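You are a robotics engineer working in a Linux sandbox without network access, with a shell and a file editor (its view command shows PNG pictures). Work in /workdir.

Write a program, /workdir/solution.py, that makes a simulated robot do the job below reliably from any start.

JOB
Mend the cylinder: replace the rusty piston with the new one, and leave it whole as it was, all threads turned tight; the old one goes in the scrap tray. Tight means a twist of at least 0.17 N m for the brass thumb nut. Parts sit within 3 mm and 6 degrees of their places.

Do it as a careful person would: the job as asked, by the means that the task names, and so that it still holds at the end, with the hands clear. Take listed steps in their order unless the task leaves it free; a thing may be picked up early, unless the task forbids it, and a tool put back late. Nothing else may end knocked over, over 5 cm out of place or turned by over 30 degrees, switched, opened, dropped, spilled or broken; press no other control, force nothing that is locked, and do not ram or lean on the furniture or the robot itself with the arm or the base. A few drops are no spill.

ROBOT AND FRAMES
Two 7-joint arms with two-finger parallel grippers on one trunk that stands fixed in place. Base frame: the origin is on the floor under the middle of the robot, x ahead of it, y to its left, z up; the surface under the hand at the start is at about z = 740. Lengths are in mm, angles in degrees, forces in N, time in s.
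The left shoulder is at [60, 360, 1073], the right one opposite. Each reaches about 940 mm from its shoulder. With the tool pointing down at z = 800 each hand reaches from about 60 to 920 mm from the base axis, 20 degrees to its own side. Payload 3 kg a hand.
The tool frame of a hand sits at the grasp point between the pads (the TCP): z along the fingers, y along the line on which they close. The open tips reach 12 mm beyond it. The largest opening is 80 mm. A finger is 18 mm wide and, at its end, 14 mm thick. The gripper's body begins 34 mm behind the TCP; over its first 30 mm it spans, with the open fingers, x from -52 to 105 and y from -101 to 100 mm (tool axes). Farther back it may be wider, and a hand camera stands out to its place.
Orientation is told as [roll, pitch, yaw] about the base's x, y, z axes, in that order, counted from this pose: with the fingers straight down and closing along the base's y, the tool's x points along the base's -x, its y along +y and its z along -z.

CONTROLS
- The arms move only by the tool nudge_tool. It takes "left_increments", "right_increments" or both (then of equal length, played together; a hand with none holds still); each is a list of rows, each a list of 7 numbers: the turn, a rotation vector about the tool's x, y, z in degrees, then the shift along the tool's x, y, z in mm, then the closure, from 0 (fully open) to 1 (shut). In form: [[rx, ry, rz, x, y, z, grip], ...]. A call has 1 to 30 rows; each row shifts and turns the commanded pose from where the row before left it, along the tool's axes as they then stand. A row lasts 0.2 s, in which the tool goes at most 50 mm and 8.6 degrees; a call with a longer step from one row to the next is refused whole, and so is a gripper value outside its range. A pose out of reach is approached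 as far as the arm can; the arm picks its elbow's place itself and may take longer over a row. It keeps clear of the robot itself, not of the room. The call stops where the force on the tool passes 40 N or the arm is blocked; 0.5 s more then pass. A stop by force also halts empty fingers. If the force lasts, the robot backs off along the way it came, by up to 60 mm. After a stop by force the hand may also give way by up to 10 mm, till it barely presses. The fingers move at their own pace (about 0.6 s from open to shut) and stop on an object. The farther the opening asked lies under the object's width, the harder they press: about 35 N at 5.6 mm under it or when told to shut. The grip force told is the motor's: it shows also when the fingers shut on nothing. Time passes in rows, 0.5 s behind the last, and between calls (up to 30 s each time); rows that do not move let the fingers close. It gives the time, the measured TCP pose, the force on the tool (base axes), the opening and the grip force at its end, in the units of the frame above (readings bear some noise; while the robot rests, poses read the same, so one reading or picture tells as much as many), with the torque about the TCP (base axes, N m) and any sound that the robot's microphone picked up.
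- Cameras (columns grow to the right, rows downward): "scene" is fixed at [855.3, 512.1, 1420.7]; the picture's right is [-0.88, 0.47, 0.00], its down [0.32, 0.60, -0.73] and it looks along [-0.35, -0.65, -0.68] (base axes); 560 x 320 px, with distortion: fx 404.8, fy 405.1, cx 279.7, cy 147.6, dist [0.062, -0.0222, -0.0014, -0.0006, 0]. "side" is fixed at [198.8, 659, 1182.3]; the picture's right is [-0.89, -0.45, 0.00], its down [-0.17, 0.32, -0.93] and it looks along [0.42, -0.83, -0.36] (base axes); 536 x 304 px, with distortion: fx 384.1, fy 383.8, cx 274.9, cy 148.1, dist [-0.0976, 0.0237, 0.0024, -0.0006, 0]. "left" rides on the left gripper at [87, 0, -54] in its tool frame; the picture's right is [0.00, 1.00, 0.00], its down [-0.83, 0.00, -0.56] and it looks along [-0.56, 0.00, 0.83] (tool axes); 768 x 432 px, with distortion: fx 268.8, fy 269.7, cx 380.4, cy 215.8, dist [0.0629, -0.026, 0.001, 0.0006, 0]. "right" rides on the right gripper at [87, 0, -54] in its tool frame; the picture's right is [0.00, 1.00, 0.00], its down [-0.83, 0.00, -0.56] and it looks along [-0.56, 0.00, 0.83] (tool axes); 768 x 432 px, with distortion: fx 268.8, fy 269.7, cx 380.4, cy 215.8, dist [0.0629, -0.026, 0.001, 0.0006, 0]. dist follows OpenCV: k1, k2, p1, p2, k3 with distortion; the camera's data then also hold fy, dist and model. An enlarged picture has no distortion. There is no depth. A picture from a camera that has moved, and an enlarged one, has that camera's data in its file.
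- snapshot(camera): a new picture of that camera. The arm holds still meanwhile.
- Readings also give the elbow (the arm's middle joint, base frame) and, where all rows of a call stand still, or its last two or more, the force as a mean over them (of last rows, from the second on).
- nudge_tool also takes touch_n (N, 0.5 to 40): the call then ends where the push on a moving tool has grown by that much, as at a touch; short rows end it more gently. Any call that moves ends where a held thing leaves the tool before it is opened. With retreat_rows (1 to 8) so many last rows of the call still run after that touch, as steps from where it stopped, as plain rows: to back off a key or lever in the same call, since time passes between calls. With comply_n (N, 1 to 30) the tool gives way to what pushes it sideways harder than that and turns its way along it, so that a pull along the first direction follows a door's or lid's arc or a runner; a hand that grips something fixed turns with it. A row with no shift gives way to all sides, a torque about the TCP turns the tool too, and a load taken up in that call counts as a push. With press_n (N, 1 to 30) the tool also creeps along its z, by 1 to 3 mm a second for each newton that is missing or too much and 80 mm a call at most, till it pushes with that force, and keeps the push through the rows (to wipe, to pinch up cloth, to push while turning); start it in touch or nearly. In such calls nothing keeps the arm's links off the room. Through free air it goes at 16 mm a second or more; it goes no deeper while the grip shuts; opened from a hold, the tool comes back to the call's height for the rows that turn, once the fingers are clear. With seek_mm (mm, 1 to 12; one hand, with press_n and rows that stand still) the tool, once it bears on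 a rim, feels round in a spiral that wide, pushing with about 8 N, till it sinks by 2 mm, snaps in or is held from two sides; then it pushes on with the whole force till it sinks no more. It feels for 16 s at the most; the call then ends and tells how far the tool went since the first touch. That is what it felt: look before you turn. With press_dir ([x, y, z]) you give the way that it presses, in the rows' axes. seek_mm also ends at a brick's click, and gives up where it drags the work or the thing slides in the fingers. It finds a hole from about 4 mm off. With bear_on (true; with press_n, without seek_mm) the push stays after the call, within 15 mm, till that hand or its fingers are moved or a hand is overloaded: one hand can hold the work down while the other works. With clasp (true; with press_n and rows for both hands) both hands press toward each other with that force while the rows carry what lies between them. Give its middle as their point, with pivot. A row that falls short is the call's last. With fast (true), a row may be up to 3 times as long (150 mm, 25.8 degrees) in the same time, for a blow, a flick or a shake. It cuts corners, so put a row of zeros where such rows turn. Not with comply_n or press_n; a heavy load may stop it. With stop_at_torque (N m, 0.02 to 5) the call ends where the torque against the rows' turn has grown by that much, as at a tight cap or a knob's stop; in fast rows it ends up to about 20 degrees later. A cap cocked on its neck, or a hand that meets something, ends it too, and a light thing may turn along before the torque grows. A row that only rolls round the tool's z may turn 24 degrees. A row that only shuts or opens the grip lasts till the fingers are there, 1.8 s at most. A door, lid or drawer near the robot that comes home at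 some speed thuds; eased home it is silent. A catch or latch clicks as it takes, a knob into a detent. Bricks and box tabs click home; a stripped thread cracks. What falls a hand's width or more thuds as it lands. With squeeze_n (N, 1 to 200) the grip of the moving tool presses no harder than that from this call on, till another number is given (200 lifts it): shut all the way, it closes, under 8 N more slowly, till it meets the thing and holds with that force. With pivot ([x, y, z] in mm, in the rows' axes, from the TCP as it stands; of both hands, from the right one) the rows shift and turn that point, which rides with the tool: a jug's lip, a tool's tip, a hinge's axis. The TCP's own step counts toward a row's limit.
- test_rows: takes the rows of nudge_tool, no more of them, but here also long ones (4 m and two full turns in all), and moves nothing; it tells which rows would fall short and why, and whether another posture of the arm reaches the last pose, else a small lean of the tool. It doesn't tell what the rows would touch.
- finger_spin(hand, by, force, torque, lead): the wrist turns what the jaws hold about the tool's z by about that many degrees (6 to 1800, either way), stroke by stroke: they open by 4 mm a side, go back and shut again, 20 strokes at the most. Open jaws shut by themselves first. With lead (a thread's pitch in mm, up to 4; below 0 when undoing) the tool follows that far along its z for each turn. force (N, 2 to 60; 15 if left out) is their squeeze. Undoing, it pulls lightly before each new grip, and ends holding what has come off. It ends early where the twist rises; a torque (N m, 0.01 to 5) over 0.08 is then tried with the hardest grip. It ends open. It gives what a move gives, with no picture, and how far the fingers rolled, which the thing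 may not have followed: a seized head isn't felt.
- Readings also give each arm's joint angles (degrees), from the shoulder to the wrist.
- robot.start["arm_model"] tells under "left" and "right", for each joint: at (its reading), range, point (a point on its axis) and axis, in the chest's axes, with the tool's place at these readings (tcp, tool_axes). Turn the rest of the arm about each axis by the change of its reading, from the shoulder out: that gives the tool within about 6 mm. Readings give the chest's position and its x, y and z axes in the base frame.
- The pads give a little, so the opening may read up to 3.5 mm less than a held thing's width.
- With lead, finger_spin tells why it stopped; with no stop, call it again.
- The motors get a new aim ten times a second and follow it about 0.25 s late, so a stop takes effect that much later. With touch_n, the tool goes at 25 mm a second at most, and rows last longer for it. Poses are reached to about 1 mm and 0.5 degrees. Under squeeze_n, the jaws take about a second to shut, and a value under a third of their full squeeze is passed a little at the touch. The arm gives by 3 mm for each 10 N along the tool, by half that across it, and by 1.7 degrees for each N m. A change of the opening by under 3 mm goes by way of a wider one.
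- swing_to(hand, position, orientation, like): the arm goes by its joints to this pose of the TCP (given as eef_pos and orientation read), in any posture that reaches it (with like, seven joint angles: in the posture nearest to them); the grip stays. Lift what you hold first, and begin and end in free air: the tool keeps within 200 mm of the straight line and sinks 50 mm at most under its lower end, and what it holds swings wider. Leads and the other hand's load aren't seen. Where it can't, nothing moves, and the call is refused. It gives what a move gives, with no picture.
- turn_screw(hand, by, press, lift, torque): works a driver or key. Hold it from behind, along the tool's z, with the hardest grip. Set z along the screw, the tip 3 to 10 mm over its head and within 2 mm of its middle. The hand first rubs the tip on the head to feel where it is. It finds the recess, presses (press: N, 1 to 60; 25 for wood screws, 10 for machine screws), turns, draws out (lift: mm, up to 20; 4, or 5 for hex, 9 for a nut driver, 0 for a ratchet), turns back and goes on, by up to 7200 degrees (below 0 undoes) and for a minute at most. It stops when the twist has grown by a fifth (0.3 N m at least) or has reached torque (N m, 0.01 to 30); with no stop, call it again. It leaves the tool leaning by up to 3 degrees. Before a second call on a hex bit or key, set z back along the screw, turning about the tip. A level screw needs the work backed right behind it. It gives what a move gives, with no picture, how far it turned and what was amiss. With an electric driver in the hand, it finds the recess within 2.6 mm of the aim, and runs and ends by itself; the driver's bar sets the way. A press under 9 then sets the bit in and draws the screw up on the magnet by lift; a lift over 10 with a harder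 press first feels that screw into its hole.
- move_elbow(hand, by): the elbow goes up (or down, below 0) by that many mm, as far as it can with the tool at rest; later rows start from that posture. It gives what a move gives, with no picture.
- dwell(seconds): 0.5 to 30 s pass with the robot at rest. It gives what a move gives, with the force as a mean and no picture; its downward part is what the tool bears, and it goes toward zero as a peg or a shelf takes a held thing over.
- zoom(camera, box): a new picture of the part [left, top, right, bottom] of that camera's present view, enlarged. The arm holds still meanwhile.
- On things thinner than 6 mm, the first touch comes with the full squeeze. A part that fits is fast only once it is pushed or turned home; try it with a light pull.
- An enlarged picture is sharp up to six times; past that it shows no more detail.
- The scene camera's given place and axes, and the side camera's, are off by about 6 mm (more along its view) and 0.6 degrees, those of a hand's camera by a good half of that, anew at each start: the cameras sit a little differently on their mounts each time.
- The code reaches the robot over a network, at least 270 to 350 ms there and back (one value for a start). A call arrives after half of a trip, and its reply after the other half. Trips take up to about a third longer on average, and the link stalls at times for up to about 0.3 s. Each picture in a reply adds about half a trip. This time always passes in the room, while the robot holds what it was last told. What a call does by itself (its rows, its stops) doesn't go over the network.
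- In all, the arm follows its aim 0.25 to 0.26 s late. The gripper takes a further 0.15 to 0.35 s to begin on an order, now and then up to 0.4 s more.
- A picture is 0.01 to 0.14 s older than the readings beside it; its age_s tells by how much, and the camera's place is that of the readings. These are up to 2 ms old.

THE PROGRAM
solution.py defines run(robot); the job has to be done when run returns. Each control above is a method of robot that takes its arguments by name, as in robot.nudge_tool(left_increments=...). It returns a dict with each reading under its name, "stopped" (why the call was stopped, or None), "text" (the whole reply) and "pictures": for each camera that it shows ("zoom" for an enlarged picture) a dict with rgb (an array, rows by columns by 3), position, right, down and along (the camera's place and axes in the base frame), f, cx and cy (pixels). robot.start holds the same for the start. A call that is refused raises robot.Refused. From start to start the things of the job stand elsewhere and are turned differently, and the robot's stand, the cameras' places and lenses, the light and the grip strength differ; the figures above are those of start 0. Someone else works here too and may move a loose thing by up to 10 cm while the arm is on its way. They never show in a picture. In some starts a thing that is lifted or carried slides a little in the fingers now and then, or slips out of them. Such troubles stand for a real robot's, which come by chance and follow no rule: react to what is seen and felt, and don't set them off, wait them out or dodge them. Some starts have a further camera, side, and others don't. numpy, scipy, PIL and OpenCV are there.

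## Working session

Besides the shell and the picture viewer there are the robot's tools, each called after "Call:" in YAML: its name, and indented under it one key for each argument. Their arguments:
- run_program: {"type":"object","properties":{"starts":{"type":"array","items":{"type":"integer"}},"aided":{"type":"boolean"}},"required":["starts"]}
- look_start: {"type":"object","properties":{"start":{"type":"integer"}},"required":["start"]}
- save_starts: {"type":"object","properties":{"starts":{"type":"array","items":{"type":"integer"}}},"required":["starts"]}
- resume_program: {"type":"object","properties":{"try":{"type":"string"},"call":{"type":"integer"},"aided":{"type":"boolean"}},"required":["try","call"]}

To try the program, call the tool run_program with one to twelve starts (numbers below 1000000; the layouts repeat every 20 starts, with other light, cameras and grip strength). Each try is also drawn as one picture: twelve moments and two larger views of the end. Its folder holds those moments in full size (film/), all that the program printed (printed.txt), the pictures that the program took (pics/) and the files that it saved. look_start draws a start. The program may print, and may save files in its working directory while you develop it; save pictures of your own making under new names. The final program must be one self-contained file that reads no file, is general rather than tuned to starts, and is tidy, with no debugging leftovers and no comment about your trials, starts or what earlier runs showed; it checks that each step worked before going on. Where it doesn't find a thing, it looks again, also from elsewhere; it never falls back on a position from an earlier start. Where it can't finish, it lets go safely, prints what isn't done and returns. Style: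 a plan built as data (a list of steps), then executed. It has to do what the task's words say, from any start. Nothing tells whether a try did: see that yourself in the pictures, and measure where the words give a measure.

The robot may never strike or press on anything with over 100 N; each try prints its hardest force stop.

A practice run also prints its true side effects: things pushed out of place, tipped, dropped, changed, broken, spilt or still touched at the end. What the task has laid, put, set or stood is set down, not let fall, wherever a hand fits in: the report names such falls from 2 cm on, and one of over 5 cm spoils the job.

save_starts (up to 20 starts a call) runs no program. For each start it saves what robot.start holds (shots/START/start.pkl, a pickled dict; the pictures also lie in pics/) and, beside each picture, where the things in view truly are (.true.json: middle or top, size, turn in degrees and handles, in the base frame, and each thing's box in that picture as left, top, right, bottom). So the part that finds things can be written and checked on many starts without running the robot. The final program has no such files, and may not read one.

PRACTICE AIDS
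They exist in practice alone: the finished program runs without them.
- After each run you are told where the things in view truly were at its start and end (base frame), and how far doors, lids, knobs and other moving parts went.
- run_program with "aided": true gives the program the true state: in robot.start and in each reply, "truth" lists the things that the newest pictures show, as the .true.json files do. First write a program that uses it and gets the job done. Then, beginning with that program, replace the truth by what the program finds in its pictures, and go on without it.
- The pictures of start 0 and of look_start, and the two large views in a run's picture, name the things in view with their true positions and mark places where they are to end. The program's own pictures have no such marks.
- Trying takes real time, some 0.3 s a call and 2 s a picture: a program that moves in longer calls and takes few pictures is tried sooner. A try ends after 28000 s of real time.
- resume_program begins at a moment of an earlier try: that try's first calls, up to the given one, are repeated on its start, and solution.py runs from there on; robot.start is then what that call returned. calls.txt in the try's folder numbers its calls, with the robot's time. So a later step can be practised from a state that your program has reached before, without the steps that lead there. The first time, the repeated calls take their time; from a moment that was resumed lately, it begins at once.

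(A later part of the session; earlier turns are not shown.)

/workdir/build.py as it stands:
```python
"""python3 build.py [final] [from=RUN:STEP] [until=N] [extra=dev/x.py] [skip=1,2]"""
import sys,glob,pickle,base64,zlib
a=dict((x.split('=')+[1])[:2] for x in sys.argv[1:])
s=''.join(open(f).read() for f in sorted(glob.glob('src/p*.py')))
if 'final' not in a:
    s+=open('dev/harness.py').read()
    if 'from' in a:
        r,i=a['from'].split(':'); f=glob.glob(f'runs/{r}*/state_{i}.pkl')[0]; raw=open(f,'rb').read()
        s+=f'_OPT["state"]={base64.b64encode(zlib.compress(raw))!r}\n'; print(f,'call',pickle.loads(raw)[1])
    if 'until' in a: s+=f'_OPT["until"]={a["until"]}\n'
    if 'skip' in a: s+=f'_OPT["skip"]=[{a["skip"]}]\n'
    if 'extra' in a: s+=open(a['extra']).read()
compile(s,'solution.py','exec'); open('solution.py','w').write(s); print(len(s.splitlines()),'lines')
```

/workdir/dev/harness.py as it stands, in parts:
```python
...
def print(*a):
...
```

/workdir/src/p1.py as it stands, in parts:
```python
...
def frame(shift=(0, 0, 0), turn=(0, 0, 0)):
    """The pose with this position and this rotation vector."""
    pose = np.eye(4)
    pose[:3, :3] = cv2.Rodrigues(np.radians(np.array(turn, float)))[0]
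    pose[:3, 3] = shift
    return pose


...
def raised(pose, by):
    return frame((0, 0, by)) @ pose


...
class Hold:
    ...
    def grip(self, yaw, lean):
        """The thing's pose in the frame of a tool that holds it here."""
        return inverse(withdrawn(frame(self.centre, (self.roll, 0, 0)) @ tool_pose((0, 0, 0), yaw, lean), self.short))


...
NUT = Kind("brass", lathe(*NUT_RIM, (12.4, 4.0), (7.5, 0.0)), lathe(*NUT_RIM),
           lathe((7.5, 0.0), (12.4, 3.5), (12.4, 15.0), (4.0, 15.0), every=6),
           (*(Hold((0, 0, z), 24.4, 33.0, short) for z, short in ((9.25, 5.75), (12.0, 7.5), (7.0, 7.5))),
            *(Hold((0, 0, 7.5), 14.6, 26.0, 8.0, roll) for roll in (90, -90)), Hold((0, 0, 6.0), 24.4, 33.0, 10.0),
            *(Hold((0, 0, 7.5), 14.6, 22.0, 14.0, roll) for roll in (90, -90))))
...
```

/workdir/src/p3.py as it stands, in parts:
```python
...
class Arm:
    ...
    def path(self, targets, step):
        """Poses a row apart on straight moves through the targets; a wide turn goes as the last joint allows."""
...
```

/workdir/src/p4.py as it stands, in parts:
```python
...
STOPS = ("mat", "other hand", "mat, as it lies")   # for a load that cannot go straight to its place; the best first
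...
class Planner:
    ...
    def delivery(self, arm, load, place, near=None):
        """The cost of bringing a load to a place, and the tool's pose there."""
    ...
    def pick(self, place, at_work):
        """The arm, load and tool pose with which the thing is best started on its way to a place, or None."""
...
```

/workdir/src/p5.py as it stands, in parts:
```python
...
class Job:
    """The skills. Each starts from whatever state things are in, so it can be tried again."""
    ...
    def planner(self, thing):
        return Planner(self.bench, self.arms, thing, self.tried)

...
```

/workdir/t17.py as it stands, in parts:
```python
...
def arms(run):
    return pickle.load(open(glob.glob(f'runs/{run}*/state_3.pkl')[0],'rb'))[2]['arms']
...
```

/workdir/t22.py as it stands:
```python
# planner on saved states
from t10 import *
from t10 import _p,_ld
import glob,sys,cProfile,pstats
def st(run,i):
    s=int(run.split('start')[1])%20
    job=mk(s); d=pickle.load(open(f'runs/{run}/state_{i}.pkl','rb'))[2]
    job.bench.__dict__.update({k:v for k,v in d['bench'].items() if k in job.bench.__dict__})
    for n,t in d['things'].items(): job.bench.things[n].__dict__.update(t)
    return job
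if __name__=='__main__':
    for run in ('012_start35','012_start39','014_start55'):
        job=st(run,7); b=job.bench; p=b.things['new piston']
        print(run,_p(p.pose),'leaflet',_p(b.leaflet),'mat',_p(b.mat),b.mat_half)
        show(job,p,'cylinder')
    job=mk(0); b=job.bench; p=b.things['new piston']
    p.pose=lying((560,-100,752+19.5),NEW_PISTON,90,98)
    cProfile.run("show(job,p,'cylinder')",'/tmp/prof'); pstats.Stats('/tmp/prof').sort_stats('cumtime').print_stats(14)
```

```bash
cd /workdir && md5sum solution.py final_029.py && diff -r src_027 src | head -120; sed -n '/see_grip/,$p' runs/038_start229/log.txt | grep -v TRUTH | cut -c1-200 | head -24
```

```text
1d01fde99af3d407885c4947cd88b549  solution.py
9c99b35e61cd04b2aa0a00caeaf48fc8  final_029.py
diff -r src_027/p2.py src/p2.py
376a377,378
> 
> 
diff -r src_027/p3.py src/p3.py
7a8,9
> TOOL_NEAR = 400.0                           # along the table; nearer to its shoulder an upright tool is cramped
> HANDS_APART = 230.0                         # along the table, for a wrist to pass the resting hand
125c127
<         """By how many mm a pose lies beyond comfortable reach."""
---
>         """By how many mm a pose lies beyond comfortable reach, or too near the place where the other hand rests."""
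127c129,131
<         return np.hypot(z + WRIST_BEHIND, np.hypot(x, y) - WRIST_ASIDE) - WRIST_REACH
---
>         from_other = np.linalg.norm(withdrawn(tool, WRIST_BEHIND)[..., :2, 3] - self.rest[:2, 3] * (1, -1), axis=-1)
>         return np.maximum(np.hypot(z + WRIST_BEHIND, np.hypot(x, y) - WRIST_ASIDE) - WRIST_REACH,
>                           HANDS_APART - from_other)
diff -r src_027/p4.py src/p4.py
191c191,192
<             pose = upright(pose[:3, 3], heading_of(pose)) @ frame(turn=(180 * (tilt_of(pose) > 90), 0, 0))
---
>             heading = heading_of(self.cylinder if thing.kind.is_round else pose)    # so the jaws can line up with it
>             pose = upright(pose[:3, 3], heading) @ frame(turn=(180 * (tilt_of(pose) > 90), 0, 0))
243,244c244
<         spots, room = spots[room > radius + 8], room[room > radius + 8]
<         far = np.max([np.linalg.norm((spots - arm.shoulder)[:, :2], axis=1) for arm in arms], axis=0)
---
>         near, far = np.sort([np.linalg.norm((spots - arm.shoulder)[:, :2], axis=1) for arm in arms], axis=0)
249c249,250
<         return [upright(spot) for spot in spots[np.argsort(score)[:40]]]
---
>         usable = (room > radius + 8) & (near > TOOL_NEAR)
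>         return [upright(spot) for spot in spots[usable][np.argsort(score[usable])[:40]]]
342d342
<         kind = self.thing.kind
346a347
>         kind, goals = self.thing.kind, self.goals(place)
348c349
<             return self.best_tool(arm, load, self.goals(place), True, wound=ROLL_STROKE / 2)
---
>             return self.best_tool(arm, load, goals, True, wound=ROLL_STROKE / 2)
350c351,353
<             return self.best_tool(arm, load, self.goals(place), kind.is_round, near=near)
---
>             return self.best_tool(arm, load, goals, kind.is_round, near=near)
>         if load is arm.load:    # it may sit deeper in the fingers than was planned, so that they touch down first
>             goals = goals + [raised(goal, 7) for goal in goals]
352c355
<         return self.best_tool(arm, load, self.goals(place), place != "mat, as it lies", tips, near=near)
---
>         return self.best_tool(arm, load, goals, place != "mat, as it lies", tips, near=near)
diff -r src_027/p5.py src/p5.py
6c6,7
< SNUG_TWIST, TIGHT_TWIST = 0.15, 0.27
---
> SNUG_TWIST, TIGHT_TWIST = 0.15, 0.25
> LAST_TURN = 24.0                # more on a tight nut, which takes as much of it as the pads can pass on
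509c510
<         """Turn a nut on in small steps until it bears the full twist."""
---
>         """Turn a nut on in small steps until it bears the twist that makes it tight, and then finger-tight."""
514a516
>         self.turn(nut, LAST_TURN, 1.5, FULL_SQUEEZE)
535c537
<             self.set_down("mat")
---
>             self.put_load_away()
     see_grip: [ 0.1   0.27 14.96] vs grip [-0.  0. 15.] turn [-0.    0.14 -0.  ] 
  #108 t268.2 l n11  p[419.1, 49.6, 798.1] o[0.1, 0.2, 15.5] F[-0.1, 0.4, -0.8] Tz-0.03 op24.0 J[60, 21, -17, 141, 18, 20, 44] E[175, 211, 1340]
     carry: [420.  50. 752.] yaw 15.00 tilt 0.0 
  #109 zoom {'camera': 'left', 'box': [280, 226, 477, 419]}
     fit_outline: brass n1 [418.91  50.45 783.32] yaw 15.53 tilt 0.5 miss 0.04 d [-0.04  0.01  0.03] 
     see_grip: [ 0.14  0.29 14.92] vs grip [-0.  0. 15.] turn [ 0.    0.28 -0.  ] 
  #110 t271.0 l n6 {'touch_n': 4.0} p[419.5, 48.5, 776.6] o[-0.1, -0.1, 14.6] F[0.3, 0.7, 0.1] Tz0.01 op24.0 J[60, 25, -15, 140, 22, 17, 40] E[183, 193, 1326]
  #111 t273.4 l n19 {'touch_n': 3.0} p[420.1, 50.4, 767.4] o[-0.1, -0.1, 14.6] F[-0.4, 0.5, -0.3] Tz0.01 op24.0 J[59, 26, -14, 139, 23, 16, 38] E[185, 189, 1320] STOP stopped in row 8 (left hand): TOU
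  #112 t274.9 l n1  p[419.7, 50.7, 767.4] o[-0.2, -0.1, 15.1] F[0.11, -0.11, 0.04] Tz0.04 op32.7 J[59, 26, -14, 139, 23, 16, 39] E[185, 189, 1320]
  #113 t276.4 l n3  p[420.0, 51.1, 823.0] o[-0.2, -0.1, 15.1] F[-0.1, 0.9, -0.8] Tz-0.01 op32.7 J[64, 17, -21, 142, 16, 23, 44] E[160, 224, 1354]
  #114 zoom {'camera': 'left', 'box': [315, 161, 440, 288]}
     fit_outline: brass n1 [419.98  52.02 752.  ] yaw 14.60 tilt 0.0 miss 0.12 d [-0.15  1.64  0.  ] 
STEP 5 at call 114: take off the cover
  #115 t280.5 l n13  p[383.5, -45.3, 1011.1] o[0.1, 0.1, -51.4] F[0.2, -0.3, -0.4] Tz0.0 op32.7 J[69, -1, -18, 129, 0, 52, 0] E[109, 300, 1387]
  #116 snapshot {'camera': 'left'}
     fit_plate: 80.0 [ 460.67 -137.55  752.  ] yaw 95.11 tilt 0.0 d [-0.44  0.26] -0.07 
     take_in: first nut [498.  51. 752.]; second nut [420.  52. 752.]; scrap tray [ 558. -340.  752.]; new piston [602.   5. 752.] 
     pick: cover -> mat: left [ 461.11 -137.81  849.  ] tyaw -84.8 lean 0.0 hold (0, 0, 13.0) short 8.0 exact True grip turn [  0.   0. 180.] 
  #117 t282.5 l n1  p[383.5, -45.1, 1010.9] o[0.1, 0.1, -51.2] F[-0.14, 0.04, -0.03] Tz0.0 op68.3 J[69, -1, -18, 129, 0, 52, 0] E[109, 300, 1387]
  #118 t284.8 l n7  p[461.8, -137.0, 900.9] o[-0.1, -0.1, -85.0] F[0.0, -0.5, -0.7] Tz-0.02 op68.3 J[65, 28, -15, 107, 10, 46, -40] E[171, 169, 1315]
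  #119 zoom {'camera': 'left', 'box': [141, 0, 611, 376]}
     fit_plate: 80.0 [ 461.04 -138.16  752.  ] yaw 95.25 tilt 0.0 d [-0.06 -0.35] 0.07 
  #120 t288.0 l n8 {'touch_n': 6.0} p[461.4, -136.5, 864.3] o[-0.1, -0.1, -84.9] F[-0.5, -0.3, 0.0] Tz-0.04 op68.3 J[64, 32, -14, 107, 11, 42, -41] E[181, 157, 1298]
  #121 t289.7 l n4 {'touch_n': 6.0} p[460.4, -139.0, 848.7] o[0.3, 0.3, -85.0] F[-0.4, -0.9, -0.7] Tz0.03 op68.3 J[64, 34, -14, 107, 11, 41, -40] E[182, 150, 1291]
```

```bash
cd /workdir && cat > dev/e9.py <<'EOF'


_over = Job.over_nut


def _deep(job, nut, yaw):
    tool = _over(job, nut, yaw)
    tool[2, 3] = 866.3
    return tool


Job.over_nut = _deep
EOF
python3 build.py from=037_start229:4 until=5 extra=dev/e9.py
```

```text
runs/037_start229/state_4.pkl call 75
2048 lines
```

Call:
resume_program:
  try: "037_start229"
  call: 75

```text
start 229: the program ran to its end; ended at 279 s after 41 calls; force stops 0; side effects: none; picture: runs/039_start229/film.png
truly, at the start (base frame, mm): demonstration cylinder middle [461.0, -138.0, 805.0], turned -85.0 degrees; new piston middle [602.0, 4.0, 799.0], turned -50.0 degrees; cylinder cover middle [461.0, -138.0, 841.0], turned -85.0 degrees; brass thumb nut middle [457.0, -94.0, 855.0], turned -85.0 degrees; brass thumb nut middle [465.0, -182.0, 855.0], turned -85.0 degrees; rusty piston middle [461.0, -138.0, 833.0], turned -85.0 degrees; scrap tray top [558.0, -344.0, 756.0], turned 92.0 degrees; cylinder service board middle [490.0, -96.0, 746.0], turned -88.0 degrees; scrap tray middle [558.0, -344.0, 767.0], turned -88.0 degrees; cylinder leaflet middle [843.0, -48.0, 873.0], turned -86.0 degrees
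truly, at the end (base frame, mm): demonstration cylinder middle [461.0, -138.0, 805.0], turned -85.0 degrees; new piston middle [602.0, 4.0, 799.0], turned -50.0 degrees; cylinder cover middle [461.0, -139.0, 841.0], turned -85.0 degrees; brass thumb nut middle [420.0, 50.0, 759.0], turned 17.0 degrees; brass thumb nut middle [498.0, 51.0, 759.0], turned 5.0 degrees; rusty piston middle [461.0, -138.0, 833.0], turned -85.0 degrees; scrap tray top [558.0, -344.0, 756.0], turned 92.0 degrees; cylinder service board middle [490.0, -96.0, 746.0], turned -88.0 degrees; scrap tray middle [558.0, -344.0, 767.0], turned -88.0 degrees; cylinder leaflet middle [843.0, -48.0, 873.0], turned -86.0 degrees
FINISHED at call 116
```

```bash
cd /workdir && sed -n '/see_grip/,$p' runs/039_start229/log.txt | grep -v TRUTH | cut -c1-200 | head -24
```

```text
     see_grip: [-0.02  0.26 13.01] vs grip [-0.  0. 15.] turn [-0.   -0.03  0.  ] 
  #110 t269.3 l n11  p[418.9, 50.5, 796.2] o[0.1, 0.1, 15.6] F[-0.6, 0.1, -0.6] Tz0.0 op24.2 J[61, 21, -18, 141, 19, 20, 43] E[172, 207, 1339]
     carry: [420.  50. 759.] yaw 15.00 tilt 0.0 
  #111 zoom {'camera': 'left', 'box': [278, 230, 478, 427]}
     fit_outline: brass n1 [418.17  51.1  782.98] yaw 15.53 tilt 0.4 miss 0.07 d [-0.09  0.02 -0.  ] 
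     see_grip: [ 0.05  0.31 13.01] vs grip [-0.02  0.26 13.01] turn [0.   0.22 0.  ] 
  #112 t271.6 l n4 {'touch_n': 4.0} p[421.8, 48.5, 781.1] o[0.2, -0.3, 14.7] F[0.5, 0.3, 0.7] Tz-0.01 op24.2 J[62, 24, -18, 139, 22, 18, 40] E[177, 194, 1329]
  #113 t275.1 l n19 {'touch_n': 3.0} p[419.5, 49.4, 765.4] o[0.0, 0.1, 14.7] F[-0.1, 0.4, 0.1] Tz-0.03 op24.2 J[60, 27, -15, 139, 24, 16, 38] E[184, 184, 1317] STOP stopped in row 13 (left hand): TOUC
  #114 t276.6 l n1  p[420.4, 50.1, 765.2] o[0.0, 0.1, 14.7] F[0.15, 0.1, -0.05] Tz0.0 op33.1 J[60, 27, -15, 139, 24, 16, 38] E[185, 187, 1316]
  #115 t278.1 l n3  p[420.0, 51.4, 819.7] o[0.0, 0.1, 14.7] F[0.3, 0.0, 0.0] Tz0.0 op33.1 J[64, 18, -21, 142, 17, 23, 43] E[160, 220, 1353]
  #116 zoom {'camera': 'left', 'box': [311, 162, 440, 292]}
     fit_outline: brass n1 [420.52  50.9  752.  ] yaw 14.70 tilt 0.0 miss 0.13 d [1.09 1.25 0.  ] 
FINISHED at call 116
```

```bash
cd /workdir && cat > t34.py <<'EOF'
# perturbed grips: is there always a stop?
from t22 import *
from t10 import _p,_ld
import collections, os
from multiprocessing import Pool
STEPS={3:('first nut','mat'),4:('second nut','mat'),5:('cover','mat'),6:('rusty piston','tray'),7:('new piston','cylinder'),8:('cover','cylinder'),9:('first nut','cylinder'),10:('second nut','cylinder')}
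def one(a):
    run,i=a; rng=np.random.default_rng(i+int(run[-3:].strip('t')))
    name,place=STEPS[i]; job=st(run,i); t=job.bench.things[name]
    c=job.planner(t).pick(place,job.arms[0])
    if c is None: return [(run,i,'nopick')]
    arm,load,tool=c; g0=load.grip.copy(); arm.load=load; t.fitted=False; out=[]; ex=load.exact
    for k in range(8):
        d=(rng.uniform(-3,3),rng.uniform(-.7,.7),rng.uniform(-4,t.kind.play if t.kind is not NUT else 8)); r=rng.uniform(-1,1)*(3,8,20)[k%3]
        load.grip=frame(d,(0,r,0))@g0; load.exact=ex and abs(r)<8 and np.linalg.norm(d)<12
        t.pose=raised(tool,40)@load.grip
        pl=job.planner(t)
        stop=next((to for to in (place,*STOPS) if pl.delivery(arm,load,to)[0]<np.inf),None)
        out.append((run,i,stop,np.round(d,1).tolist(),round(r),bool(load.exact)))
    return out
if __name__=='__main__':
    runs=[os.path.basename(r) for r in sorted(glob.glob('runs/027_*')+glob.glob('runs/025_start12[0135]')+glob.glob('runs/037_start23*'))]
    with Pool(os.cpu_count()) as p: res=sum(p.map(one,[(r,i) for r in runs for i in STEPS]),[])
    print(collections.Counter((r[1],r[2]) for r in res))
    for r in [r for r in res if r[2] in (None,'nopick')][:40]: print(r)
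EOF
nproc; OMP_NUM_THREADS=1 timeout 570 python3 t34.py
```

```text
2
Counter({(3, 'mat'): 160, (4, 'mat'): 160, (5, 'mat'): 160, (6, 'tray'): 160, (8, 'cylinder'): 108, (10, 'cylinder'): 108, (9, 'cylinder'): 104, (7, 'mat'): 88, (7, 'cylinder'): 56, (9, 'mat'): 56, (8, 'mat'): 52, (10, 'mat'): 52, (7, 'other hand'): 16})
```

```bash
cd /workdir && python3 build.py final && cp solution.py final_040.py && rm -rf src_040 && cp -r src src_040 && md5sum solution.py && awk 'length>120' solution.py | wc -l && python3 -m pyflakes solution.py 2>&1 | head
```

```text
1883 lines
4332195aeb2b7822bfc68e57101b9254  solution.py
0
python3.13: No module named pyflakes
```

Call:
run_program:
  starts: [240,241,242,243,244,245,246,247,248,249,250,251]

```text
start 240: the program ran to its end; ended at 781 s after 356 calls; force stops 0; side effects: none; picture: runs/040_start240/film.png
truly, at the start (base frame, mm): demonstration cylinder middle [517.0, 32.0, 805.0], turned -100.0 degrees; new piston middle [601.0, 180.0, 799.0], turned 34.0 degrees; cylinder cover middle [517.0, 32.0, 841.0], turned -100.0 degrees; brass thumb nut middle [525.0, 75.0, 855.0], turned -100.0 degrees; brass thumb nut middle [510.0, -11.0, 855.0], turned -100.0 degrees; rusty piston middle [517.0, 32.0, 833.0], turned -100.0 degrees; scrap tray top [628.0, -216.0, 756.0], turned 93.0 degrees; scrap tray middle [628.0, -216.0, 767.0], turned -87.0 degrees; cylinder service board middle [555.0, 31.0, 746.0], turned -87.0 degrees; cylinder leaflet middle [861.0, 11.0, 873.0], turned -91.0 degrees
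truly, at the end (base frame, mm): demonstration cylinder middle [517.0, 33.0, 805.0], turned -100.0 degrees; new piston middle [517.0, 33.0, 833.0], turned 35.0 degrees; cylinder cover middle [517.0, 33.0, 841.0], turned -100.0 degrees; brass thumb nut middle [525.0, 76.0, 855.0], turned -113.0 degrees; brass thumb nut middle [509.0, -11.0, 855.0], turned 54.0 degrees; rusty piston middle [628.0, -214.0, 803.0], turned -103.0 degrees; scrap tray top [628.0, -216.0, 756.0], turned 93.0 degrees
The cylinder is mended.

start 241: the program ran to its end; ended at 753 s after 335 calls; force stops 0; side effects: none; picture: runs/040_start241/film.png
truly, at the start (base frame, mm): demonstration cylinder middle [665.0, 10.0, 805.0], turned -65.0 degrees; new piston middle [843.0, 146.0, 799.0], turned -16.0 degrees; cylinder cover middle [665.0, 10.0, 841.0], turned -65.0 degrees; brass thumb nut middle [646.0, 49.0, 855.0], turned -65.0 degrees; brass thumb nut middle [683.0, -30.0, 855.0], turned -65.0 degrees; rusty piston middle [665.0, 10.0, 833.0], turned -65.0 degrees; scrap tray top [757.0, -242.0, 756.0], turned 89.0 degrees; scrap tray middle [757.0, -242.0, 767.0], turned -91.0 degrees; cylinder service board middle [701.0, 9.0, 746.0], turned -91.0 degrees
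truly, at the end (base frame, mm): demonstration cylinder middle [665.0, 9.0, 805.0], turned -65.0 degrees; new piston middle [665.0, 9.0, 833.0], turned -16.0 degrees; cylinder cover middle [665.0, 9.0, 841.0], turned -65.0 degrees; brass thumb nut middle [646.0, 49.0, 855.0], turned 40.0 degrees; brass thumb nut middle [683.0, -31.0, 855.0], turned 64.0 degrees; rusty piston middle [756.0, -242.0, 803.0], turned -77.0 degrees; scrap tray top [757.0, -242.0, 756.0], turned 89.0 degrees
The cylinder is mended.

start 242: the program ran to its end; ended at 742 s after 333 calls; force stops 0; side effects: none; picture: runs/040_start242/film.png
truly, at the start (base frame, mm): demonstration cylinder middle [650.0, 0.0, 805.0], turned -123.0 degrees; new piston middle [678.0, 280.0, 799.0], turned -33.0 degrees; cylinder cover middle [650.0, 0.0, 841.0], turned -123.0 degrees; brass thumb nut middle [674.0, 37.0, 855.0], turned -123.0 degrees; brass thumb nut middle [626.0, -37.0, 855.0], turned -123.0 degrees; rusty piston middle [650.0, 0.0, 833.0], turned -123.0 degrees; scrap tray top [713.0, -235.0, 756.0], turned 91.0 degrees; scrap tray middle [713.0, -235.0, 767.0], turned -89.0 degrees; cylinder service board middle [649.0, 14.0, 746.0], turned -89.0 degrees; cylinder leaflet middle [954.0, 11.0, 873.0], turned -94.0 degrees
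truly, at the end (base frame, mm): demonstration cylinder middle [650.0, 0.0, 805.0], turned -123.0 degrees; new piston middle [650.0, 0.0, 833.0], turned -63.0 degrees; cylinder cover middle [651.0, 0.0, 841.0], turned -123.0 degrees; brass thumb nut middle [674.0, 37.0, 855.0], turned 2.0 degrees; brass thumb nut middle [626.0, -37.0, 855.0], turned -7.0 degrees; rusty piston middle [713.0, -233.0, 803.0], turned -135.0 degrees; scrap tray top [713.0, -235.0, 756.0], turned 91.0 degrees
The cylinder is mended.

start 243: the program ran to its end; ended at 791 s after 374 calls; force stops 0; side effects: none; picture: runs/040_start243/film.png
truly, at the start (base frame, mm): demonstration cylinder middle [488.0, 65.0, 805.0], turned -89.0 degrees; new piston middle [607.0, 26.0, 799.0], turned 174.0 degrees; cylinder cover middle [488.0, 65.0, 841.0], turned -89.0 degrees; brass thumb nut middle [487.0, 109.0, 855.0], turned -89.0 degrees; brass thumb nut middle [488.0, 21.0, 855.0], turned -89.0 degrees; rusty piston middle [488.0, 65.0, 833.0], turned -89.0 degrees; scrap tray top [565.0, -271.0, 756.0], turned 91.0 degrees; scrap tray middle [565.0, -271.0, 767.0], turned -89.0 degrees; cylinder leaflet middle [817.0, 206.0, 873.0], turned -90.0 degrees; cylinder service board middle [499.0, -22.0, 746.0], turned -89.0 degrees
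truly, at the end (base frame, mm): demonstration cylinder middle [488.0, 65.0, 805.0], turned -90.0 degrees; new piston middle [488.0, 65.0, 833.0], turned 170.0 degrees; cylinder cover middle [489.0, 64.0, 841.0], turned -90.0 degrees; brass thumb nut middle [488.0, 109.0, 855.0], turned 27.0 degrees; brass thumb nut middle [488.0, 21.0, 855.0], turned 24.0 degrees; rusty piston middle [566.0, -260.0, 803.0], turned -89.0 degrees; scrap tray top [565.0, -270.0, 756.0], turned 91.0 degrees
Setback while trying to fit the new piston: the new piston slipped out of the fingers.
Setback while trying to screw on the second nut: the second nut slipped out of the fingers.
The cylinder is mended.

start 244: the program ran to its end; ended at 898 s after 396 calls; force stops 0; side effects: none; picture: runs/040_start244/film.png
truly, at the start (base frame, mm): demonstration cylinder middle [495.0, -128.0, 805.0], turned -100.0 degrees; new piston middle [625.0, -88.0, 799.0], turned -173.0 degrees; cylinder cover middle [495.0, -128.0, 841.0], turned -100.0 degrees; brass thumb nut middle [503.0, -85.0, 855.0], turned -100.0 degrees; brass thumb nut middle [487.0, -171.0, 855.0], turned -100.0 degrees; rusty piston middle [495.0, -128.0, 833.0], turned -100.0 degrees; scrap tray top [547.0, -334.0, 756.0], turned 90.0 degrees; scrap tray middle [547.0, -334.0, 767.0], turned -90.0 degrees; cylinder leaflet middle [824.0, -83.0, 873.0], turned -75.0 degrees; cylinder service board middle [486.0, -84.0, 746.0], turned -90.0 degrees
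truly, at the end (base frame, mm): demonstration cylinder middle [495.0, -128.0, 805.0], turned -100.0 degrees; new piston middle [495.0, -128.0, 833.0], turned -173.0 degrees; cylinder cover middle [496.0, -128.0, 841.0], turned -100.0 degrees; brass thumb nut middle [503.0, -85.0, 855.0], turned 42.0 degrees; brass thumb nut middle [487.0, -171.0, 855.0], turned 155.0 degrees; rusty piston middle [544.0, -333.0, 803.0], turned -105.0 degrees; scrap tray top [547.0, -334.0, 756.0], turned 90.0 degrees; yellow light sensor middle [444.0, 668.0, 749.0], turned -15.0 degrees; scrap tray middle [547.0, -334.0, 767.0], turned -90.0 degrees
Setback while trying to screw on the second nut: the second nut slipped out of the fingers.
The cylinder is mended.

start 245: the program ran to its end; ended at 740 s after 326 calls; force stops 0; side effects: none; picture: runs/040_start245/film.png
truly, at the start (base frame, mm): demonstration cylinder middle [545.0, 12.0, 805.0], turned -59.0 degrees; new piston middle [702.0, -30.0, 799.0], turned 45.0 degrees; cylinder cover middle [545.0, 12.0, 841.0], turned -59.0 degrees; brass thumb nut middle [522.0, 50.0, 855.0], turned -59.0 degrees; brass thumb nut middle [567.0, -26.0, 855.0], turned -59.0 degrees; rusty piston middle [545.0, 12.0, 833.0], turned -59.0 degrees; scrap tray top [622.0, -273.0, 756.0], turned 91.0 degrees; scrap tray middle [622.0, -273.0, 767.0], turned -89.0 degrees; cylinder service board middle [556.0, -24.0, 746.0], turned -89.0 degrees
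truly, at the end (base frame, mm): demonstration cylinder middle [544.0, 12.0, 805.0], turned -59.0 degrees; new piston middle [544.0, 12.0, 833.0], turned 45.0 degrees; cylinder cover middle [544.0, 12.0, 841.0], turned -59.0 degrees; brass thumb nut middle [521.0, 50.0, 855.0], turned 16.0 degrees; brass thumb nut middle [567.0, -26.0, 855.0], turned -2.0 degrees; rusty piston middle [619.0, -274.0, 803.0], turned -59.0 degrees; scrap tray top [622.0, -273.0, 756.0], turned 91.0 degrees
The cylinder is mended.

start 246: the program ran to its end; ended at 736 s after 330 calls; force stops 0; side effects: none; picture: runs/040_start246/film.png
truly, at the start (base frame, mm): demonstration cylinder middle [541.0, 241.0, 805.0], turned -99.0 degrees; new piston middle [598.0, 386.0, 799.0], turned -10.0 degrees; cylinder cover middle [541.0, 241.0, 841.0], turned -99.0 degrees; brass thumb nut middle [548.0, 284.0, 855.0], turned -99.0 degrees; brass thumb nut middle [534.0, 197.0, 855.0], turned -99.0 degrees; rusty piston middle [541.0, 241.0, 833.0], turned -99.0 degrees; scrap tray top [565.0, -82.0, 756.0], turned 92.0 degrees; cylinder leaflet middle [813.0, 34.0, 873.0], turned -91.0 degrees; scrap tray middle [565.0, -82.0, 767.0], turned -88.0 degrees; cylinder service board middle [495.0, 165.0, 746.0], turned -88.0 degrees
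truly, at the end (base frame, mm): demonstration cylinder middle [540.0, 241.0, 805.0], turned -99.0 degrees; new piston middle [539.0, 241.0, 833.0], turned -10.0 degrees; cylinder cover middle [540.0, 241.0, 841.0], turned -99.0 degrees; brass thumb nut middle [547.0, 284.0, 855.0], turned 9.0 degrees; brass thumb nut middle [533.0, 198.0, 855.0], turned -8.0 degrees; rusty piston middle [566.0, -82.0, 803.0], turned -103.0 degrees; scrap tray top [565.0, -82.0, 756.0], turned 92.0 degrees
Setback while trying to take off the first nut: the first nut slipped out of the fingers.
The cylinder is mended.

start 247: the program ran to its end; ended at 724 s after 338 calls; force stops 0; side effects: none; picture: runs/040_start247/film.png
truly, at the start (base frame, mm): demonstration cylinder middle [549.0, 111.0, 805.0], turned -137.0 degrees; new piston middle [742.0, 182.0, 799.0], turned -107.0 degrees; cylinder cover middle [549.0, 111.0, 841.0], turned -137.0 degrees; brass thumb nut middle [582.0, 141.0, 855.0], turned -137.0 degrees; brass thumb nut middle [517.0, 82.0, 855.0], turned -137.0 degrees; rusty piston middle [549.0, 111.0, 833.0], turned -137.0 degrees; scrap tray top [649.0, -158.0, 756.0], turned 91.0 degrees; scrap tray middle [649.0, -158.0, 767.0], turned -89.0 degrees; cylinder service board middle [586.0, 92.0, 746.0], turned -89.0 degrees
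truly, at the end (base frame, mm): demonstration cylinder middle [549.0, 112.0, 805.0], turned -137.0 degrees; new piston middle [549.0, 112.0, 833.0], turned -138.0 degrees; cylinder cover middle [548.0, 112.0, 841.0], turned -137.0 degrees; brass thumb nut middle [581.0, 142.0, 855.0], turned -9.0 degrees; brass thumb nut middle [516.0, 82.0, 855.0], turned -14.0 degrees; rusty piston middle [646.0, -157.0, 803.0], turned -150.0 degrees; scrap tray top [649.0, -157.0, 756.0], turned 91.0 degrees
The cylinder is mended.

start 248: the program ran to its end; ended at 833 s after 362 calls; force stops 0; side effects: none; picture: runs/040_start248/film.png
truly, at the start (base frame, mm): demonstration cylinder middle [701.0, 59.0, 805.0], turned -89.0 degrees; new piston middle [636.0, 357.0, 799.0], turned -27.0 degrees; cylinder cover middle [701.0, 59.0, 841.0], turned -89.0 degrees; brass thumb nut middle [700.0, 103.0, 855.0], turned -89.0 degrees; brass thumb nut middle [701.0, 15.0, 855.0], turned -89.0 degrees; rusty piston middle [701.0, 59.0, 833.0], turned -89.0 degrees; scrap tray top [723.0, -118.0, 756.0], turned 92.0 degrees; scrap tray middle [723.0, -118.0, 767.0], turned -88.0 degrees; cylinder service board middle [655.0, 130.0, 746.0], turned -88.0 degrees
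truly, at the end (base frame, mm): demonstration cylinder middle [700.0, 59.0, 805.0], turned -90.0 degrees; new piston middle [699.0, 59.0, 833.0], turned -27.0 degrees; cylinder cover middle [699.0, 59.0, 841.0], turned -90.0 degrees; brass thumb nut middle [699.0, 103.0, 855.0], turned 25.0 degrees; brass thumb nut middle [700.0, 15.0, 855.0], turned 27.0 degrees; rusty piston middle [721.0, -119.0, 803.0], turned -90.0 degrees; scrap tray top [723.0, -118.0, 756.0], turned 92.0 degrees
Setback while trying to fit the cover: the cover slipped out of the fingers.
The cylinder is mended.

start 249: the program ran to its end; ended at 827 s after 380 calls; force stops 0; side effects: none; picture: runs/040_start249/film.png
truly, at the start (base frame, mm): demonstration cylinder middle [461.0, -138.0, 805.0], turned -85.0 degrees; new piston middle [602.0, 4.0, 799.0], turned -50.0 degrees; cylinder cover middle [461.0, -138.0, 841.0], turned -85.0 degrees; brass thumb nut middle [457.0, -94.0, 855.0], turned -85.0 degrees; brass thumb nut middle [465.0, -182.0, 855.0], turned -85.0 degrees; rusty piston middle [461.0, -138.0, 833.0], turned -85.0 degrees; scrap tray top [558.0, -344.0, 756.0], turned 92.0 degrees; scrap tray middle [558.0, -344.0, 767.0], turned -88.0 degrees; cylinder service board middle [490.0, -96.0, 746.0], turned -88.0 degrees
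truly, at the end (base frame, mm): demonstration cylinder middle [461.0, -138.0, 805.0], turned -85.0 degrees; new piston middle [461.0, -138.0, 833.0], turned -49.0 degrees; cylinder cover middle [461.0, -138.0, 841.0], turned -85.0 degrees; brass thumb nut middle [457.0, -95.0, 855.0], turned 144.0 degrees; brass thumb nut middle [465.0, -182.0, 855.0], turned 22.0 degrees; rusty piston middle [559.0, -345.0, 803.0], turned -89.0 degrees; scrap tray top [558.0, -344.0, 756.0], turned 92.0 degrees; yellow light sensor middle [444.0, 668.0, 749.0], turned -15.0 degrees; scrap tray middle [558.0, -344.0, 767.0], turned -88.0 degrees
Setback while trying to fit the cover: the cover slipped out of the fingers.
The cylinder is mended.

start 250: the program ran to its end; ended at 761 s after 344 calls; force stops 0; side effects: none; picture: runs/040_start250/film.png
truly, at the start (base frame, mm): demonstration cylinder middle [528.0, -7.0, 805.0], turned -123.0 degrees; new piston middle [524.0, 248.0, 799.0], turned -93.0 degrees; cylinder cover middle [528.0, -7.0, 841.0], turned -123.0 degrees; brass thumb nut middle [552.0, 29.0, 855.0], turned -123.0 degrees; brass thumb nut middle [504.0, -44.0, 855.0], turned -123.0 degrees; rusty piston middle [528.0, -7.0, 833.0], turned -123.0 degrees; scrap tray top [569.0, -296.0, 756.0], turned 92.0 degrees; scrap tray middle [569.0, -296.0, 767.0], turned -88.0 degrees; cylinder service board middle [500.0, -48.0, 746.0], turned -88.0 degrees; cylinder leaflet middle [845.0, -81.0, 873.0], turned -83.0 degrees
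truly, at the end (base frame, mm): demonstration cylinder middle [529.0, -7.0, 805.0], turned -123.0 degrees; new piston middle [529.0, -8.0, 833.0], turned -92.0 degrees; cylinder cover middle [529.0, -8.0, 841.0], turned -123.0 degrees; brass thumb nut middle [553.0, 29.0, 855.0], turned -84.0 degrees; brass thumb nut middle [505.0, -44.0, 855.0], turned -8.0 degrees; rusty piston middle [568.0, -296.0, 803.0], turned -134.0 degrees; scrap tray top [569.0, -296.0, 756.0], turned 92.0 degrees; yellow light sensor middle [444.0, 618.0, 749.0], turned -15.0 degrees; purple mini valve middle [578.0, 620.0, 749.0], turned 10.0 degrees; scrap tray middle [569.0, -296.0, 767.0], turned -88.0 degrees
Setback while trying to take off the first nut: the first nut slipped out of the fingers.
The cylinder is mended.

start 251: the program ran to its end; ended at 821 s after 366 calls; force stops 0; side effects: none; picture: runs/040_start251/film.png
truly, at the start (base frame, mm): demonstration cylinder middle [669.0, 157.0, 805.0], turned -139.0 degrees; new piston middle [677.0, 300.0, 799.0], turned -17.0 degrees; cylinder cover middle [669.0, 157.0, 841.0], turned -139.0 degrees; brass thumb nut middle [702.0, 185.0, 855.0], turned -139.0 degrees; brass thumb nut middle [636.0, 128.0, 855.0], turned -139.0 degrees; rusty piston middle [669.0, 157.0, 833.0], turned -139.0 degrees; scrap tray top [711.0, -70.0, 756.0], turned 89.0 degrees; cylinder service board middle [654.0, 180.0, 746.0], turned -91.0 degrees; scrap tray middle [711.0, -70.0, 767.0], turned -91.0 degrees
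truly, at the end (base frame, mm): demonstration cylinder middle [669.0, 156.0, 805.0], turned -139.0 degrees; new piston middle [669.0, 156.0, 833.0], turned -17.0 degrees; cylinder cover middle [669.0, 156.0, 841.0], turned -140.0 degrees; brass thumb nut middle [702.0, 185.0, 855.0], turned 0.0 degrees; brass thumb nut middle [636.0, 128.0, 855.0], turned -52.0 degrees; rusty piston middle [711.0, -69.0, 803.0], turned -136.0 degrees; scrap tray top [712.0, -71.0, 756.0], turned 89.0 degrees
Setback while trying to fit the cover: the cover slipped out of the fingers.
Setback while trying to fit the cover: the cover slipped out of the fingers.
The cylinder is mended.
```

```bash
cd /workdir && md5sum solution.py final_040.py && ls runs/040_start240 runs/040_start240/pics | head -20 && grep -il crack runs/040_*/*.txt; python3 - <<'EOF'
import glob
from PIL import Image, ImageDraw
ims=[]
for r in sorted(glob.glob('/workdir/runs/040_start*')):
    fs=sorted(f for f in glob.glob(r+'/pics/*.png'))
    im=Image.open(r+'/film.png').convert('RGB'); w,h=im.size
    c=im.crop((0,int(h*0.61),w//2,h)).resize((426,256)); ImageDraw.Draw(c).text((4,4),r[-3:],fill=(255,0,0)); ims.append(c)
out=Image.new('RGB',(426*3,256*4))
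for i,c in enumerate(ims): out.paste(c,(426*(i%3),256*(i//3)))
out.save('/workdir/my/end040.png')
EOF
```

```text
4332195aeb2b7822bfc68e57101b9254  solution.py
4332195aeb2b7822bfc68e57101b9254  final_040.py
runs/040_start240:
calls.txt
film
film.png
pics
printed.txt
solution.py

runs/040_start240/pics:
000_left.json
000_left.png
000_right.json
000_right.png
000_scene.json
000_scene.png
000_side.json
000_side.png
004_right.json
004_right.png
006_zoom.json
```

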